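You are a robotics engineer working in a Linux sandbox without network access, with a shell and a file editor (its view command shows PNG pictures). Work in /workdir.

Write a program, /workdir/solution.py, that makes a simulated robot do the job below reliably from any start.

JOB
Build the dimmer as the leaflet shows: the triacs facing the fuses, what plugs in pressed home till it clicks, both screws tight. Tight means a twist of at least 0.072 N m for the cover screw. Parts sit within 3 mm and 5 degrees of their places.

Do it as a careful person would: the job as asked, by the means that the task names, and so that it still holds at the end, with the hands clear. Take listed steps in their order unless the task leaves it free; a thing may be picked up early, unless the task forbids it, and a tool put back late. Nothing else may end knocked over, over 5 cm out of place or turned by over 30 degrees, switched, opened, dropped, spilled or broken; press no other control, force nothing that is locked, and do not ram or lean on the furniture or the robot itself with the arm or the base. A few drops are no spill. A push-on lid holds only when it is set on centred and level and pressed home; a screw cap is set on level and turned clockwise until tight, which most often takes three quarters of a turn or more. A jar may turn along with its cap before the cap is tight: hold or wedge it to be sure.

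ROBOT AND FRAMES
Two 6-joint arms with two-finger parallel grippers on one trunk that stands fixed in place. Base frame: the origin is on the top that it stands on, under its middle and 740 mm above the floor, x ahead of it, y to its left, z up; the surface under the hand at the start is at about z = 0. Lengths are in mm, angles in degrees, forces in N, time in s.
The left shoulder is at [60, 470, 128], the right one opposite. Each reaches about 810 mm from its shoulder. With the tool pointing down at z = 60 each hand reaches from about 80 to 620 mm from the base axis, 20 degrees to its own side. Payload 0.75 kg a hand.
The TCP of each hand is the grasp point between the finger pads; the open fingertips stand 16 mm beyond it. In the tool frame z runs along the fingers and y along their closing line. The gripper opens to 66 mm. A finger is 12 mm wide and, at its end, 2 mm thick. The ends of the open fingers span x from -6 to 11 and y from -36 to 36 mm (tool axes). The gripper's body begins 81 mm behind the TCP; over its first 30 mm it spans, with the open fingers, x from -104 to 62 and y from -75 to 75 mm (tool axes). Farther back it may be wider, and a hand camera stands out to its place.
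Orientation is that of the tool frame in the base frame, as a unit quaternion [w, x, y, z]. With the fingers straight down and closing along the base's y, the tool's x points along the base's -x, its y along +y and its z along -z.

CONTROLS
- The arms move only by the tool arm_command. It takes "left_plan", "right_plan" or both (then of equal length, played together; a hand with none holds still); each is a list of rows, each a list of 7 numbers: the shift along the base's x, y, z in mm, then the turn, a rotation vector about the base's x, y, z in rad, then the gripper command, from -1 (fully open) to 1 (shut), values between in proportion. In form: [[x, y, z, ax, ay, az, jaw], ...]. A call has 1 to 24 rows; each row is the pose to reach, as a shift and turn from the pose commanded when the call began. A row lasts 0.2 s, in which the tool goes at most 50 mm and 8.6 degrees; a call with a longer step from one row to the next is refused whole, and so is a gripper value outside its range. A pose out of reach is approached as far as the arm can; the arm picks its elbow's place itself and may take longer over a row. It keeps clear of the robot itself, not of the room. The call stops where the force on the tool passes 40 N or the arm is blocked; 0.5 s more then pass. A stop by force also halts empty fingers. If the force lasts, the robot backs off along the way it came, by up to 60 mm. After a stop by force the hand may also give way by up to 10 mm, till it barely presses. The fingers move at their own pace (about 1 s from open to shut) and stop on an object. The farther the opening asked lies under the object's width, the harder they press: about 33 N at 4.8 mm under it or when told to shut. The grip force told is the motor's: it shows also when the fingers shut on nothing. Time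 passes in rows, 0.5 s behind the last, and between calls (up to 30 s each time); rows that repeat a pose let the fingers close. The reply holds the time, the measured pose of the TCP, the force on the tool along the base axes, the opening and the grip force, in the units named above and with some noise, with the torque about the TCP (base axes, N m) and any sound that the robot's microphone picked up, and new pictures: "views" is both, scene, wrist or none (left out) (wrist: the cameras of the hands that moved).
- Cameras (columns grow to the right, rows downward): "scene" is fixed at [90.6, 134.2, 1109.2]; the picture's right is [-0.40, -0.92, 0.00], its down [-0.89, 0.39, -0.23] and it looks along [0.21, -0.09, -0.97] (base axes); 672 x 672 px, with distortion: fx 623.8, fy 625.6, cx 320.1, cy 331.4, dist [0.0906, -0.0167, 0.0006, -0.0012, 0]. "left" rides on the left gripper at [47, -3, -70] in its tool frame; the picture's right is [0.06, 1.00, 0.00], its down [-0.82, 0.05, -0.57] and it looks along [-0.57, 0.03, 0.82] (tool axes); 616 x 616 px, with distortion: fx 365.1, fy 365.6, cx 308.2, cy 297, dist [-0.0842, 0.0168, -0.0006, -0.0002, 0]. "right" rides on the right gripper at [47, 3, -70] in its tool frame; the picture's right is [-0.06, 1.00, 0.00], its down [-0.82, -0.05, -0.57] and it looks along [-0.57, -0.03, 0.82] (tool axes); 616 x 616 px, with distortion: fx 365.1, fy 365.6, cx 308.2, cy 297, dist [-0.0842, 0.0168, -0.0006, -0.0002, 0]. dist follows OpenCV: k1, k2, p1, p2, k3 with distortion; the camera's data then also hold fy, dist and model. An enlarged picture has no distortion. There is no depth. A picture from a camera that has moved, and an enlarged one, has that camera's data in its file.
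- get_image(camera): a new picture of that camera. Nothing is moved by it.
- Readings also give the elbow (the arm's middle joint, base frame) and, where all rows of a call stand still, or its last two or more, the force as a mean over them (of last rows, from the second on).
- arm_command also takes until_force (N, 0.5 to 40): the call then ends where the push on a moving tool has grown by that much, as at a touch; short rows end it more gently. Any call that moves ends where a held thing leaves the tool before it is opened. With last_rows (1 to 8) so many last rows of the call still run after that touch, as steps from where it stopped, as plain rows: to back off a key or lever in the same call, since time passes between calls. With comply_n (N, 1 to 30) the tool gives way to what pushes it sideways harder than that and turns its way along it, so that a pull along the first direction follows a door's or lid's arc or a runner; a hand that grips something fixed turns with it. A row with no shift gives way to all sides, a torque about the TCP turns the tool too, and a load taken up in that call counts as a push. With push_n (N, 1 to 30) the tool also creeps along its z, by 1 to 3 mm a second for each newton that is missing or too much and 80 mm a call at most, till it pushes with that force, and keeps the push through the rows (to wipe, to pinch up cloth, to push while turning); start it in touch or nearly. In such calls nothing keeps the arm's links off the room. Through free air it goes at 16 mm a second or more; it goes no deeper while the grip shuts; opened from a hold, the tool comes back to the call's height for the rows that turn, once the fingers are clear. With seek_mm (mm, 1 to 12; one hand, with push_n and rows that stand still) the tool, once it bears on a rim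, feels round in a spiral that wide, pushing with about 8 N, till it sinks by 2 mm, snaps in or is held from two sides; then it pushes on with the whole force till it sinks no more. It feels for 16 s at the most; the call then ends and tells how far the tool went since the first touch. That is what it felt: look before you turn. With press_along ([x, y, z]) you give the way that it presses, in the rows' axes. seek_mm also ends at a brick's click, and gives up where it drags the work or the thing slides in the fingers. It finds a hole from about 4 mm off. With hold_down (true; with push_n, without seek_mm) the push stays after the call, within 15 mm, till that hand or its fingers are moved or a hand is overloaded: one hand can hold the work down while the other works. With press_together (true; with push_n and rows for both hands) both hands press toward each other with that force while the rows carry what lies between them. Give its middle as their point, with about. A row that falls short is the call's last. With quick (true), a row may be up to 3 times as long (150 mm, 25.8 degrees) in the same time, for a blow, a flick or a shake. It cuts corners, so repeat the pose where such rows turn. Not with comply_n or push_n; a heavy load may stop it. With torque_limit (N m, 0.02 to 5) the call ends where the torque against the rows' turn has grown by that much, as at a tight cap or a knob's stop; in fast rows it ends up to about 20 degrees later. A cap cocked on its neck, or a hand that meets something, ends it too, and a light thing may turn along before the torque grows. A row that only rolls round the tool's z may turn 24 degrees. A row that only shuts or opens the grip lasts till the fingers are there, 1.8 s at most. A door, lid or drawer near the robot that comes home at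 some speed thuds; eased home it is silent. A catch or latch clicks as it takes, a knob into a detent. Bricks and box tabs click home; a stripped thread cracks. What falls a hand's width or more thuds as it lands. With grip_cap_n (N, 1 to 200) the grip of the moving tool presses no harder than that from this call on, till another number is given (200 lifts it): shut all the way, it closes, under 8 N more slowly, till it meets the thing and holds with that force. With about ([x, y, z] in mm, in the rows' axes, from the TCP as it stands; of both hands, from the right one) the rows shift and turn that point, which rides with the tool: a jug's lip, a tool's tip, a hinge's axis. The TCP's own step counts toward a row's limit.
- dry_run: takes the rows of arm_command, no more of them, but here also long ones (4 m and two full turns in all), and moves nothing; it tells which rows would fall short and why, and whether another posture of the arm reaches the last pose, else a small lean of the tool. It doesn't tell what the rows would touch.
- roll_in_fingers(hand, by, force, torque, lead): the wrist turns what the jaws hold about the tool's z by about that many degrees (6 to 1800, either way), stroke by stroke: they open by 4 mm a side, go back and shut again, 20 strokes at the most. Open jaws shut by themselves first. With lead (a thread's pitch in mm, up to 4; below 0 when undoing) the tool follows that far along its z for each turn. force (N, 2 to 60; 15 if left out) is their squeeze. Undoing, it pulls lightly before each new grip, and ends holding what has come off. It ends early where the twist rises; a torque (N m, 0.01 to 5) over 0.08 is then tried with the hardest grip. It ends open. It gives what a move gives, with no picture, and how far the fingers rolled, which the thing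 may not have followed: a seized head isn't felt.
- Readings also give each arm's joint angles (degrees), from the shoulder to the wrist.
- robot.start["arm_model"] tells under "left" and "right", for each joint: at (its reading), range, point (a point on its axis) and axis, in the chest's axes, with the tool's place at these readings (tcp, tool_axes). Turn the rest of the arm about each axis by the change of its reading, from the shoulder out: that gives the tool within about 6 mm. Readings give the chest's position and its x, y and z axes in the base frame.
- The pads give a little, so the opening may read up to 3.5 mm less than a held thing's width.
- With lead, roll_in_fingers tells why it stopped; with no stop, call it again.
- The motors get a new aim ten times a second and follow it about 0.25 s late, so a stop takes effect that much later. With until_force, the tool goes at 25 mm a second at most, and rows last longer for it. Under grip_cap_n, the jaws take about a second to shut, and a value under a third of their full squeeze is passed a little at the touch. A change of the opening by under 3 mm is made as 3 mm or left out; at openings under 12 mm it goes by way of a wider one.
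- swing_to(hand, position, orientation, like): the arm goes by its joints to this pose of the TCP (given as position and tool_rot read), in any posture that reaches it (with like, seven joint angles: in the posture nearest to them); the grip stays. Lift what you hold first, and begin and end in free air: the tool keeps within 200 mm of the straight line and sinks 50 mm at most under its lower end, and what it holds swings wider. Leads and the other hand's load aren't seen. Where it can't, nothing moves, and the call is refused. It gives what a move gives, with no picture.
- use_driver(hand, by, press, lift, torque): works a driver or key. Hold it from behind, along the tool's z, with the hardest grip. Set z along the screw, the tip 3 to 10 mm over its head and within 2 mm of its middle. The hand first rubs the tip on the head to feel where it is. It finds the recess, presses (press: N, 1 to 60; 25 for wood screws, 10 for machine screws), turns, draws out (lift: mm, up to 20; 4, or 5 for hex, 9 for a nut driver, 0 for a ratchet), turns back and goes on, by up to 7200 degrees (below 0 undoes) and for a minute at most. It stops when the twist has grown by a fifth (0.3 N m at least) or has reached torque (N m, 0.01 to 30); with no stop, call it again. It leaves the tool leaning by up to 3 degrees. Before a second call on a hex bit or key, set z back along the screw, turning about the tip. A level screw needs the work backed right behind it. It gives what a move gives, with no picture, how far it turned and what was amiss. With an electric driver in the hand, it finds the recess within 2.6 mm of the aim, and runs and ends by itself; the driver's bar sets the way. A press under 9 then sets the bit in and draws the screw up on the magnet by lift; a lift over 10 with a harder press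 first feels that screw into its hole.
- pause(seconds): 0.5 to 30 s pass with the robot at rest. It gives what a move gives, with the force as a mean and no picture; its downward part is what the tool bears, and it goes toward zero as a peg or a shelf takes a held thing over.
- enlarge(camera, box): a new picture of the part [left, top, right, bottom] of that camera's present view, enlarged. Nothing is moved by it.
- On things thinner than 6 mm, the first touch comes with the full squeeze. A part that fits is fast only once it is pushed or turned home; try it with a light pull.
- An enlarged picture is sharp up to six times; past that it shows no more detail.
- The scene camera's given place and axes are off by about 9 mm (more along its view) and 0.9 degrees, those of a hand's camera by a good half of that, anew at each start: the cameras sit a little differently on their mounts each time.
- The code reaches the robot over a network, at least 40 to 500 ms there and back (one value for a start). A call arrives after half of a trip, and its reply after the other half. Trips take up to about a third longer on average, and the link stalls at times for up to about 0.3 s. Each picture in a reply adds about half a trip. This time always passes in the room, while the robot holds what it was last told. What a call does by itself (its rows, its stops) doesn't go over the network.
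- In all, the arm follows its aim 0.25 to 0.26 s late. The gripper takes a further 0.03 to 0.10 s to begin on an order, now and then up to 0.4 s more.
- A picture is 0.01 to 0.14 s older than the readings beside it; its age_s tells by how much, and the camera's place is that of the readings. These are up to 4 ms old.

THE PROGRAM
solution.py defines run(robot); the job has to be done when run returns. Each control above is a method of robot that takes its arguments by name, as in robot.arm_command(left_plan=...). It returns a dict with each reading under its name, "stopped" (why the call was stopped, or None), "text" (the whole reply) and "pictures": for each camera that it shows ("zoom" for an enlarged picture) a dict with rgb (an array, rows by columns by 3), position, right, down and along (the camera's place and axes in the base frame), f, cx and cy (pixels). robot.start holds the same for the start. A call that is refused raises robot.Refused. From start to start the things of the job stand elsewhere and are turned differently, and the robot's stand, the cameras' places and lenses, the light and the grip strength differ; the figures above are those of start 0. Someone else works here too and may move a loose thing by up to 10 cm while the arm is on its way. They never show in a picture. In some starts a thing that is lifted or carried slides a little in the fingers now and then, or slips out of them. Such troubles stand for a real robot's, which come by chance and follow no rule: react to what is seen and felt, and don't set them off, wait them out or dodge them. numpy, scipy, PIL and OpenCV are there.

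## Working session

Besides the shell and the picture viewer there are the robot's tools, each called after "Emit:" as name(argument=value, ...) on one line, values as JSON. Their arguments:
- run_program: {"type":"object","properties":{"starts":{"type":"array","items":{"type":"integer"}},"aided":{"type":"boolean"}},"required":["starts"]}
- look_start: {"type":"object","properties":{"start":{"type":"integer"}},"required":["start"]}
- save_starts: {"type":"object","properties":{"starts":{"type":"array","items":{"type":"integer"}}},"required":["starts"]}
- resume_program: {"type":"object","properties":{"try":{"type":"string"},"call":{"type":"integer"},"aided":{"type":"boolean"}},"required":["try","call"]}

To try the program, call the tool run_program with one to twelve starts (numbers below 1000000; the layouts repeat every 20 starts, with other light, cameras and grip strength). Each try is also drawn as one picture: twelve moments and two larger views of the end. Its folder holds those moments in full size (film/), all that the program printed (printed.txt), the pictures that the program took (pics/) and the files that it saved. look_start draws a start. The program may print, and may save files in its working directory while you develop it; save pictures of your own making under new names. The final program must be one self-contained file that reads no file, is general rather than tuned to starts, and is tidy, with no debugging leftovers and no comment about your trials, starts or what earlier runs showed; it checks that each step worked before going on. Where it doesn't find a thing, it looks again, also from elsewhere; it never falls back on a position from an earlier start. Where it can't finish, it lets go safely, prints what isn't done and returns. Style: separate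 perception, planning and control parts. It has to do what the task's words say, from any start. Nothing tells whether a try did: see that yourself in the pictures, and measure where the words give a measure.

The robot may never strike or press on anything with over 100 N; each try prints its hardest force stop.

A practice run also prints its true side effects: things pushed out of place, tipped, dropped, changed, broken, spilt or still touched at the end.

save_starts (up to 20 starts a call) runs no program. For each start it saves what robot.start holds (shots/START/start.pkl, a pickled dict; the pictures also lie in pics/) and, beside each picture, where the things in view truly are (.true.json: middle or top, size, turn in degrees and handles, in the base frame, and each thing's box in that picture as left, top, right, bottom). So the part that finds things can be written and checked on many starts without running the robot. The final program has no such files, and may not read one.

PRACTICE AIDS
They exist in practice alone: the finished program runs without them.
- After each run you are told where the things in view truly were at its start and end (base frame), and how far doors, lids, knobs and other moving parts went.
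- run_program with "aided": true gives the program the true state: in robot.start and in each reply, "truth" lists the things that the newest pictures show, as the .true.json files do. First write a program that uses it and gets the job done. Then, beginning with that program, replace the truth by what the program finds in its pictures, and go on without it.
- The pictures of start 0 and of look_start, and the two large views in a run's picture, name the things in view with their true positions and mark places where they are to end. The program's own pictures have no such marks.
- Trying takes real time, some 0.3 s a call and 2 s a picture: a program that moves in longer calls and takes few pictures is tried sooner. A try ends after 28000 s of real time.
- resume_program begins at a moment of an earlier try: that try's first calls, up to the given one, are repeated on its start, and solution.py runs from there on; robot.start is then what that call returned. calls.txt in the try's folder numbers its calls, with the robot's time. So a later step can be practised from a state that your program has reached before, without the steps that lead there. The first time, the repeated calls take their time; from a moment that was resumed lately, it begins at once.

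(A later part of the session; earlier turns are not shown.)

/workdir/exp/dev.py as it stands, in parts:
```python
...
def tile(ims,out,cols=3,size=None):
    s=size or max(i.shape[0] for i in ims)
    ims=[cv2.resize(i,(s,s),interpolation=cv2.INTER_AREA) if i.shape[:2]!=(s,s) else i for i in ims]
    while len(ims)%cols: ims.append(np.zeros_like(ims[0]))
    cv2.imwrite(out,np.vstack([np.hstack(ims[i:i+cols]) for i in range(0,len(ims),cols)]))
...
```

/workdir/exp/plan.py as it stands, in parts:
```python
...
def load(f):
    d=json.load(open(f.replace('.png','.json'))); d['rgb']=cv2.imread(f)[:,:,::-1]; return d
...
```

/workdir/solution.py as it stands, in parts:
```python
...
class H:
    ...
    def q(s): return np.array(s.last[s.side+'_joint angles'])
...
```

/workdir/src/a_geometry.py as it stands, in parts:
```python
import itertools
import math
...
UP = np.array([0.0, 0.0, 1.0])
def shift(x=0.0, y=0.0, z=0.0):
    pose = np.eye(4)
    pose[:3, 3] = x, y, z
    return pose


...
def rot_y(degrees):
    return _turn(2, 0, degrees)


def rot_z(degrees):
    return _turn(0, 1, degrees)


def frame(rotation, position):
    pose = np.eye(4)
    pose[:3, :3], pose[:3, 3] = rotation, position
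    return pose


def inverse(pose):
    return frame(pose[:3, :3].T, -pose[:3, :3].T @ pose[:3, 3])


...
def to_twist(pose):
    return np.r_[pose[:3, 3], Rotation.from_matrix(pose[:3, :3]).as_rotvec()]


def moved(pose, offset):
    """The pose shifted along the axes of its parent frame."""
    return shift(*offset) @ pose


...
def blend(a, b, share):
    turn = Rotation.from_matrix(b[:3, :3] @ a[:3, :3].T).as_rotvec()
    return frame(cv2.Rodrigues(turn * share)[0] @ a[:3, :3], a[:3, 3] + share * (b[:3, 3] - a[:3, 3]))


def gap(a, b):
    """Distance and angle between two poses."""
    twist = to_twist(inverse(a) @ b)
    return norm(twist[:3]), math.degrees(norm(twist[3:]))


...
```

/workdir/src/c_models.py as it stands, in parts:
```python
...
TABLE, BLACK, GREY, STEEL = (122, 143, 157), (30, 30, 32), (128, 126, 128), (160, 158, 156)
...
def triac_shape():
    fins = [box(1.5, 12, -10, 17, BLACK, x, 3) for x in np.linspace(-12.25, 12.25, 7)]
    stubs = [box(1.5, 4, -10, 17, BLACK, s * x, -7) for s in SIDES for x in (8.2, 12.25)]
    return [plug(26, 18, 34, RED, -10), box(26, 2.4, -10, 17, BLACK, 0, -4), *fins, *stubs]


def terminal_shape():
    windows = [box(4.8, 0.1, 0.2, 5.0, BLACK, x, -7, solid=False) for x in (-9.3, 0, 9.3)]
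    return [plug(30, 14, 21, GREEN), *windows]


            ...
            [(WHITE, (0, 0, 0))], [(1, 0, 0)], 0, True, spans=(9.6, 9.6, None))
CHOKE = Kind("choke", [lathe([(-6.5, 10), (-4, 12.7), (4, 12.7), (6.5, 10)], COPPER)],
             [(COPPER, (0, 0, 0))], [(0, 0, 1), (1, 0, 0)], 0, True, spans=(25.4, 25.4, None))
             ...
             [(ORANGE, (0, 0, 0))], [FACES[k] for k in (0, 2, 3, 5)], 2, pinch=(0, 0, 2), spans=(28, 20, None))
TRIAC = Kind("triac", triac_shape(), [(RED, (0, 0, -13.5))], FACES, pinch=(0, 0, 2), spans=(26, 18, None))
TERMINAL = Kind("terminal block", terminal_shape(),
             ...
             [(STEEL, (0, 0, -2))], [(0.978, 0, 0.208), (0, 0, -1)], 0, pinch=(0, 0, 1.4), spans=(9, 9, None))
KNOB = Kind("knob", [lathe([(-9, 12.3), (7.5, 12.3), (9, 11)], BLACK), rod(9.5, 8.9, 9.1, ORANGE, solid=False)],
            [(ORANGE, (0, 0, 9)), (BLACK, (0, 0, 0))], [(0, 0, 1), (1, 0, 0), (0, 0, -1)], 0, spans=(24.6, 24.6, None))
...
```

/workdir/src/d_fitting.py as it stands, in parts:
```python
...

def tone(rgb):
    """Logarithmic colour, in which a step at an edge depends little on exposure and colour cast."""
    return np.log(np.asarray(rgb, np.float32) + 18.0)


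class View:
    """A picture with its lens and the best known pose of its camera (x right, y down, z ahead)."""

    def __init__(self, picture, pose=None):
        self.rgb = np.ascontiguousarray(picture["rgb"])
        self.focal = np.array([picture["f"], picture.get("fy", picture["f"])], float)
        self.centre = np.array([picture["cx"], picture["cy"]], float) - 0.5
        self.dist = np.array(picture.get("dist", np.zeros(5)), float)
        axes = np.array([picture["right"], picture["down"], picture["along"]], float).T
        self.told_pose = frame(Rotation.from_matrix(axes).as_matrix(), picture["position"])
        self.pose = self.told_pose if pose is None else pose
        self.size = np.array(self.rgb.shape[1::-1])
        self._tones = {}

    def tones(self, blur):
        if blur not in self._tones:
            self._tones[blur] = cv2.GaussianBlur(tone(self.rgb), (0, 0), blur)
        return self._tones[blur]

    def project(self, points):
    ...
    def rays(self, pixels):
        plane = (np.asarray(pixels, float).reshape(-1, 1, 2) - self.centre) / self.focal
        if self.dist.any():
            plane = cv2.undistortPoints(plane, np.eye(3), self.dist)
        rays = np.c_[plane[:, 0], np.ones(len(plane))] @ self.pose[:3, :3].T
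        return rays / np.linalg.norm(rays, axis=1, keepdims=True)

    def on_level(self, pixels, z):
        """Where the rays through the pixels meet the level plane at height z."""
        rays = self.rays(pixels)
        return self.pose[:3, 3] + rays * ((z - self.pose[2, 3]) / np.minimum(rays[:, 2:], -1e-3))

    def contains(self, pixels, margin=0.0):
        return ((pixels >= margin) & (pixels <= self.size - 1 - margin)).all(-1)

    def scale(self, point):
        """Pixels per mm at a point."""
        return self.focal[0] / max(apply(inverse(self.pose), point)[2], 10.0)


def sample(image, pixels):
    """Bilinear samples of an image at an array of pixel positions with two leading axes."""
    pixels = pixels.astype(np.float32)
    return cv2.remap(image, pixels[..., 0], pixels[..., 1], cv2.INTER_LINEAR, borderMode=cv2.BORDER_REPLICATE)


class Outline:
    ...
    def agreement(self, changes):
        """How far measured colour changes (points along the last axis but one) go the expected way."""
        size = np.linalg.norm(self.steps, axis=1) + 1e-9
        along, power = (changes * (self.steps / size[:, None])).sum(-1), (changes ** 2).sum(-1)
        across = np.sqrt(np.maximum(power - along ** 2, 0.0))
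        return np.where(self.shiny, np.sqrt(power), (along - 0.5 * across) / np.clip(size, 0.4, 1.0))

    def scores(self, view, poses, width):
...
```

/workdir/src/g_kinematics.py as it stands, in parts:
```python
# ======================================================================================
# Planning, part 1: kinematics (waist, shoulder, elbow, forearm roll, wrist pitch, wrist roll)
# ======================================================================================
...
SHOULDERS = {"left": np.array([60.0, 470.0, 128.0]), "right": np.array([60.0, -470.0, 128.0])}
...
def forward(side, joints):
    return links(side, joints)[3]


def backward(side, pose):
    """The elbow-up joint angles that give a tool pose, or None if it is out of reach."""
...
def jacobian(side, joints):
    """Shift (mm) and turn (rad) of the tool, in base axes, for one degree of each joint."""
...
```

View /tmp/a.png

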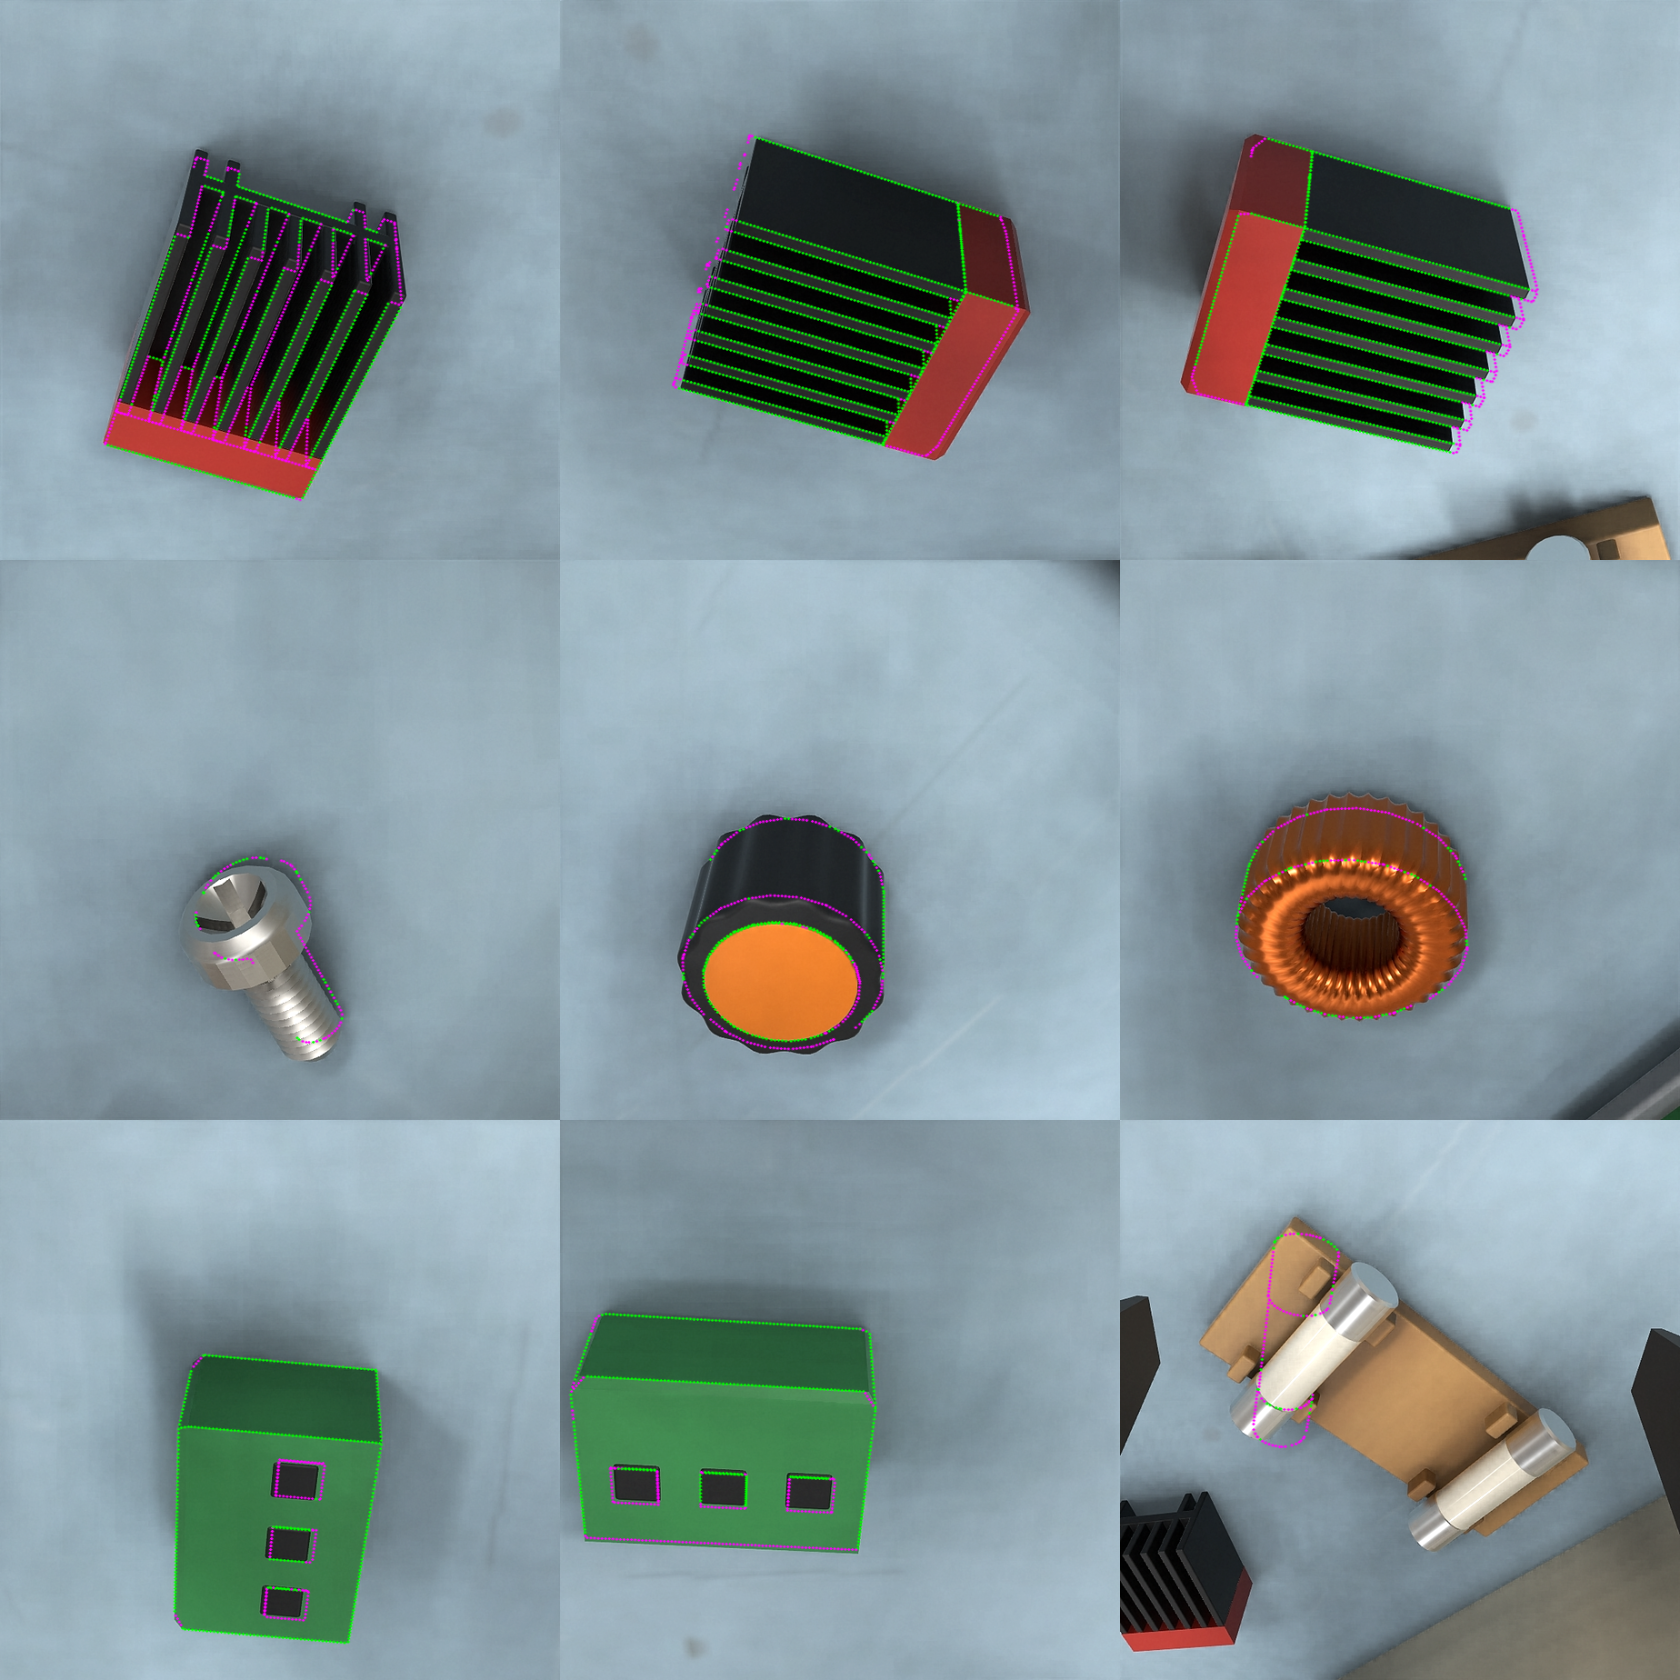

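```bash
cd /workdir && git init -q 2>/dev/null; mv src/g_kinematics.py src/d_kinematics.py; mv src/d_fitting.py src/e_fitting.py
python3 - <<'E'
s=open('src/c_models.py').read()
s=s.replace("fins = [box(1.5, 12, -10, 17,","fins = [box(1.5, 12, -9, 17,").replace("box(1.5, 4, -10, 17,","box(1.5, 4, -9, 17,").replace("RED, -10), box(26, 2.4, -10, 17,","RED, -9), box(26, 2.4, -9, 17,")
s=s.replace("box(4.8, 0.1, 0.2, 5.0, BLACK, x, -7, solid=False) for x in (-9.3, 0, 9.3)","box(4.8, 0.4, -0.2, 4.6, BLACK, x, -7, solid=False) for x in (-9, 0, 9)")
s=s.replace("[(-6.5, 10), (-4, 12.7), (4, 12.7), (6.5, 10)]","[(-6.5, 10.8), (-4.8, 12.7), (4.8, 12.7), (6.5, 10.8)]")
s=s.replace("[(-9, 12.3), (7.5, 12.3), (9, 11)]","[(-9, 12.4), (8, 12.4), (9, 11.6)]").replace("(0, 0, -13.5)","(0, 0, -13)")
open('src/c_models.py','w').write(s)
s=open('src/d_kinematics.py').read()
s=s.replace("# Planning, part 1: kinematics (waist","# Kinematics of one arm (waist")
open('src/d_kinematics.py','w').write(s)
s=open('src/e_fitting.py').read()
s=s.replace('''    def __init__(self, picture, pose=None):
        self.rgb''','''    def __init__(self, picture, correction=np.eye(4)):
        self.rgb''')
s=s.replace('''        self.told_pose = frame(Rotation.from_matrix(axes).as_matrix(), picture["position"])
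        self.pose = self.told_pose if pose is None else pose
''','''        self.pose = correction @ frame(Rotation.from_matrix(axes).as_matrix(), picture["position"])
''')
s=s.replace('''    def tones(self, blur):''','''    def remade(self, rgb, focal, centre):
        """A view from the same camera with other pixels."""
        view = copy.copy(self)
        view.rgb, view.focal, view.centre, view._tones = rgb, focal, centre, {}
        view.size = np.array(rgb.shape[1::-1])
        return view

    def around(self, point, radius, detail=6.0):
        """The part of the view within a radius of a point, with at most `detail` pixels to the mm."""
        middle, half = self.project(point), radius * self.scale(point) * 1.3 + 8
        low = np.clip(middle - half, 0, self.size - 8).astype(int)
        high = np.clip(middle + half, low + 8, self.size).astype(int)
        rgb = self.rgb[low[1]:high[1], low[0]:high[0]]
        size = np.maximum(((high - low) * min(1.0, detail / self.scale(point))).round().astype(int), 4)
        shrink = size / (high - low)
        return self.remade(cv2.resize(rgb, size, interpolation=cv2.INTER_AREA), self.focal * shrink,
                           (self.centre - low + 0.5) * shrink - 0.5)

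    def tones(self, blur):''')
s=s.replace('''        return np.where(self.shiny, np.sqrt(power), (along - 0.5 * across) / np.clip(size, 0.4, 1.0))
''','''        warming = (changes @ WARMTH) * np.clip(8 * (self.steps @ WARMTH), -2.0, 2.0)
        return np.where(self.shiny, 0.4 * np.sqrt(power) + warming, (along - 0.5 * across) / np.clip(size, 0.4, 1.0))
''')
s=s.replace('''def tone(rgb):''','''WARMTH = np.array([1.0, 0.0, -1.0], np.float32)


def tone(rgb):''')
open('src/e_fitting.py','w').write(s)
s=open('src/a_geometry.py').read()
s=s.replace("import itertools","import copy\nimport itertools")
open('src/a_geometry.py','w').write(s)
E
cat > src/j_arm.py <<'E'
# ======================================================================================
# Control, part 1: one arm with its gripper and hand camera
# ======================================================================================

FRICTION = np.array([0.2, 0.72, 0.42, 0.3, 0.2, 0.25])
STIFFNESS = np.array([75.0, 300.0, 300.0, 95.0, 125.0, 40.0])
WIDEST = 66.0


class Trouble(Exception):
    """A step did not go as planned; it may be tried again."""


class Arm:
    """Works in true joint angles and poses: the readings, corrected by the calibration.

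    FRICTION (degrees) is how far each joint trails its command, STIFFNESS (N m per rad) how it yields to load.
    """

    def __init__(self, robot, side):
        self.robot, self.side = robot, side
        self.offsets, self.mount, self.calibrated = np.zeros(6), np.eye(4), False
        self.jaw, self.heard = -1.0, ""
        self.note(robot.start)
        self.aim = self.read

    def note(self, reply):
        w, x, y, z = reply[self.side + "_tool_rot"]
        self.read = frame(Rotation.from_quat([x, y, z, w]).as_matrix(), reply[self.side + "_position"])
        self.opening, self.reply = reply[self.side + "_opening"], reply
        self.force = np.array(reply.get(self.side + "_mean force", reply[self.side + "_wrist_force"]))
        self.heard += reply["text"]

    @property
    def joints(self):
        return backward(self.side, self.read) + self.offsets

    @property
    def pose(self):
        return forward(self.side, self.joints)

    def play(self, rows, **options):
        """Runs through joint angles, one set a row."""
        poses = [forward(self.side, joints - self.offsets) for joints in rows]
        calls = math.ceil(len(poses) / 20)
        for part in np.array_split(np.array(poses), calls):
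            plan = [[*map(float, pose[:3, 3] - self.aim[:3, 3]), *map(float, to_twist(pose @ inverse(self.aim))[3:]),
                     self.jaw] for pose in part]
            self.note(self.robot.arm_command(**{self.side + "_plan": plan}, **options))
            self.aim = part[-1]
            if self.reply["stopped"]:
                self.aim = self.read
                raise Trouble(self.reply["stopped"])

    @property
    def aimed(self):
        return backward(self.side, self.aim) + self.offsets

    def paced(self, waypoints, speed=1.0):
        """Rows along straight legs in joint space, each eased in and out."""
        rows = []
        for a, b in zip(waypoints, waypoints[1:]):
            poses = [forward(self.side, a + (b - a) * share) for share in np.linspace(0, 1, 9)]
            steps = np.array([gap(p, q) for p, q in zip(poses, poses[1:])]) / (42.0, 7.6)
            length = max(8 * steps.max(), np.abs(b - a).max() / 10.0) / speed
            if length > 0.02:
                pace = np.ones(math.ceil(length + 1))
                pace[[0, -1]] = 0.5
                rows += [a + (b - a) * share for share in np.cumsum(pace) / pace.sum()]
        return rows

    def travel(self, waypoints, speed=1.0):
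        rows = self.paced([self.aimed, *waypoints], speed)
        if rows:
            self.play(rows)

    def solve(self, pose):
        joints = backward(self.side, pose)
        if joints is None:
            raise Trouble("out of reach")
        return joints

    def sinking(self, pose):
        """The way each joint turns as the tool goes down through a pose."""
        return np.sign(self.solve(moved(pose, -UP)) - self.solve(pose) + 1e-4)

    def approach(self, pose, tolerance=None, via=(), run=7.0):
        """Comes down slowly onto a pose, with the slack of every joint taken up on the same side.

        So approached, the arm trails its command by a repeatable amount, which each pass takes into the aim.
        """
        goal = self.solve(pose)
        start = self.solve(moved(pose, run * UP)) - 2.6 * FRICTION * self.sinking(pose)
        ramp = [start + (goal - start) * share for share in (0.0, 0.2, 0.42, 0.62, 0.8, 0.92, 0.98, 1.0)]
        for _ in range(1 if tolerance is None else 3):
            self.play(self.paced([self.aimed, *via, start]) + ramp)
            self.aim, via = self.read, ()
            if tolerance is None or gap(self.pose, pose)[0] < tolerance:
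                break

    def glide(self, pose, step=3.0):
        """Goes straight to a pose at a given number of mm a row."""
        start = forward(self.side, self.aimed)
        distance, angle = gap(start, pose)
        count = math.ceil(max(distance / step, angle / 4.0)) + 1
        shares = np.minimum(np.arange(1, count + 1) / (count - 0.6), 1.0)
        self.play([self.solve(blend(start, pose, share)) for share in shares])

    def press(self, pose, force):
        """Leans on whatever holds the tool at a pose, straight down with a force in N."""
        joints = self.solve(pose)
        lever = jacobian(self.side, joints)[2] * math.degrees(1e-3)
        start, goal = self.aimed, joints - np.degrees(force * lever / STIFFNESS)
        self.play([start + (goal - start) * share for share in (0.25, 0.5, 0.75, 1.0, 1.0, 1.0)])

    def set_opening(self, opening):
        """Chooses the opening that the fingers take during the next move."""
        self.jaw = float(np.clip(1 - 2 * opening / WIDEST, -1.0, 1.0))

    def grip(self, opening):
        self.set_opening(opening)
        self.play([self.aimed] * 2)

    @property
    def correction(self):
        """What takes the told pose of the hand camera to its true one."""
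        return self.pose @ self.mount @ inverse(self.read)

    def look(self):
        reply = self.robot.get_image(camera=self.side)
        return View(reply["pictures"][self.side], self.correction)

    def look_closely(self, view, point, radius):
        """An enlarged picture of the surroundings of a point, which must show in the present view."""
        half = float(np.clip(radius * view.scale(point), view.size[0] / 12, view.size[0] / 2 - 1))
        x, y = map(float, np.clip(view.project(point), half, view.size - half))
        reply = self.robot.enlarge(camera=self.side, box=[x - half, y - half, x + half, y + half])
        return View(reply["pictures"]["zoom"], self.correction)


E
cat > src/f_finding.py <<'E'
# ======================================================================================
# Perception, part 2: finding things on the table
# ======================================================================================

AREA = np.array([[-40.0, -300.0], [700.0, 640.0]])
PLAN_DETAIL = 2.0


def plan_view(robot, correction):
    """The work area as the scene camera would see it looking straight down, pieced together from enlargements."""
    whole = View(robot.get_image(camera="scene")["pictures"]["scene"], correction)
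    eye, size = whole.pose[:3, 3], ((AREA[1] - AREA[0])[::-1] * PLAN_DETAIL).astype(int)
    plan = whole.remade(np.zeros((size[1], size[0], 3), np.uint8), np.ones(2) * PLAN_DETAIL * eye[2],
                        (AREA[1] - eye[:2])[::-1] * PLAN_DETAIL)
    plan.dist, plan.pose = np.zeros(5), frame(np.array([[0, -1, 0], [-1, 0, 0], [0, 0, -1]]), eye)
    spots = np.array([(x, y, 0.0) for x in np.linspace(20, 620, 25) for y in np.linspace(-220, 580, 33)])
    pixels = whole.project(spots)
    pixels = pixels[whole.contains(pixels)]
    side = whole.size[0] / np.clip(PLAN_DETAIL / whole.scale(spots.mean(0)), 1.5, 6.0)
    corner, stride = pixels.min(0) - 0.05 * side, 0.92 * side
    inside = np.zeros(plan.rgb.shape[:2], np.uint8)
    for cell in np.unique((pixels - corner) // stride, axis=0):
        left, top = map(float, np.clip(corner + cell * stride - 0.04 * side, 0, whole.size - side))
        reply = robot.enlarge(camera="scene", box=[left, top, left + float(side), top + float(side)])
        paste(plan, inside, View(reply["pictures"]["zoom"], correction), whole)
    return plan


def paste(plan, inside, tile, whole):
    """Draws an enlargement into the plan view wherever no other has the spot nearer to its middle."""
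    ticks = np.linspace(0.04, 0.96, 40)
    grid = np.stack(np.meshgrid(ticks, ticks), -1) * tile.size
    there = whole.project(whole.pose[:3, 3] + 1000 * tile.rays(grid)).reshape(grid.shape)
    gain = sample(whole.rgb, there).mean((0, 1)) / np.maximum(sample(tile.rgb, grid).mean((0, 1)), 1.0)
    corners = np.array([(0, 0), (1, 0), (1, 1), (0, 1)]) * (tile.size - 1)
    warp = cv2.getPerspectiveTransform(np.float32(corners), np.float32(plan.project(tile.on_level(corners, 0.0))))
    x, y = np.meshgrid(*(np.minimum(np.arange(n), np.arange(n)[::-1]) for n in tile.size))
    depth = cv2.warpPerspective(np.clip(np.minimum(x, y) - 2, 0, 255).astype(np.uint8), warp, plan.size)
    better = depth > inside
    inside[better] = depth[better]
    plan.rgb[better] = cv2.warpPerspective(np.clip(tile.rgb * gain, 0, 255).astype(np.uint8), warp, plan.size)[better]


E
cat > exp/e9.py <<'E'
def run(robot):
    import pickle
    arms={s:Arm(robot,s) for s in('right','left')}
    for s,w in(('right',-15),('left',100)):
        a=arms[s]; q=backward(s,shift(*SHOULDERS[s][:2],260)@rot_z(w)@shift(290)@rot_y(180)); q0=q.copy(); q0[0]=a.joints[0]; q0[5]=a.joints[5]
        a.travel([q0,q]); print(s,a.joints,q,a.reply['clock'])
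    v=plan_view(robot,np.eye(4)); pickle.dump(dict(rgb=cv2.imencode('.png',v.rgb)[1],focal=v.focal,centre=v.centre,pose=v.pose),open('plan.pkl','wb'))
    r=robot.get_image(camera='left'); print(r.keys())
    print(robot.dry_run(left_plan=[[0,-200,-200,0,0,0,-1]]))
E
cat > build <<'E'
#!/bin/bash
# ./build [experiment files...]  -> solution.py
cd /workdir; cat src/[a-z]_*.py "$@" > solution.py; python3 -m pyflakes solution.py 2>/dev/null; python3 -c "import ast;ast.parse(open('/workdir/solution.py').read())"
E
chmod +x build; ./build exp/e9.py
```

```text
(no output)
```

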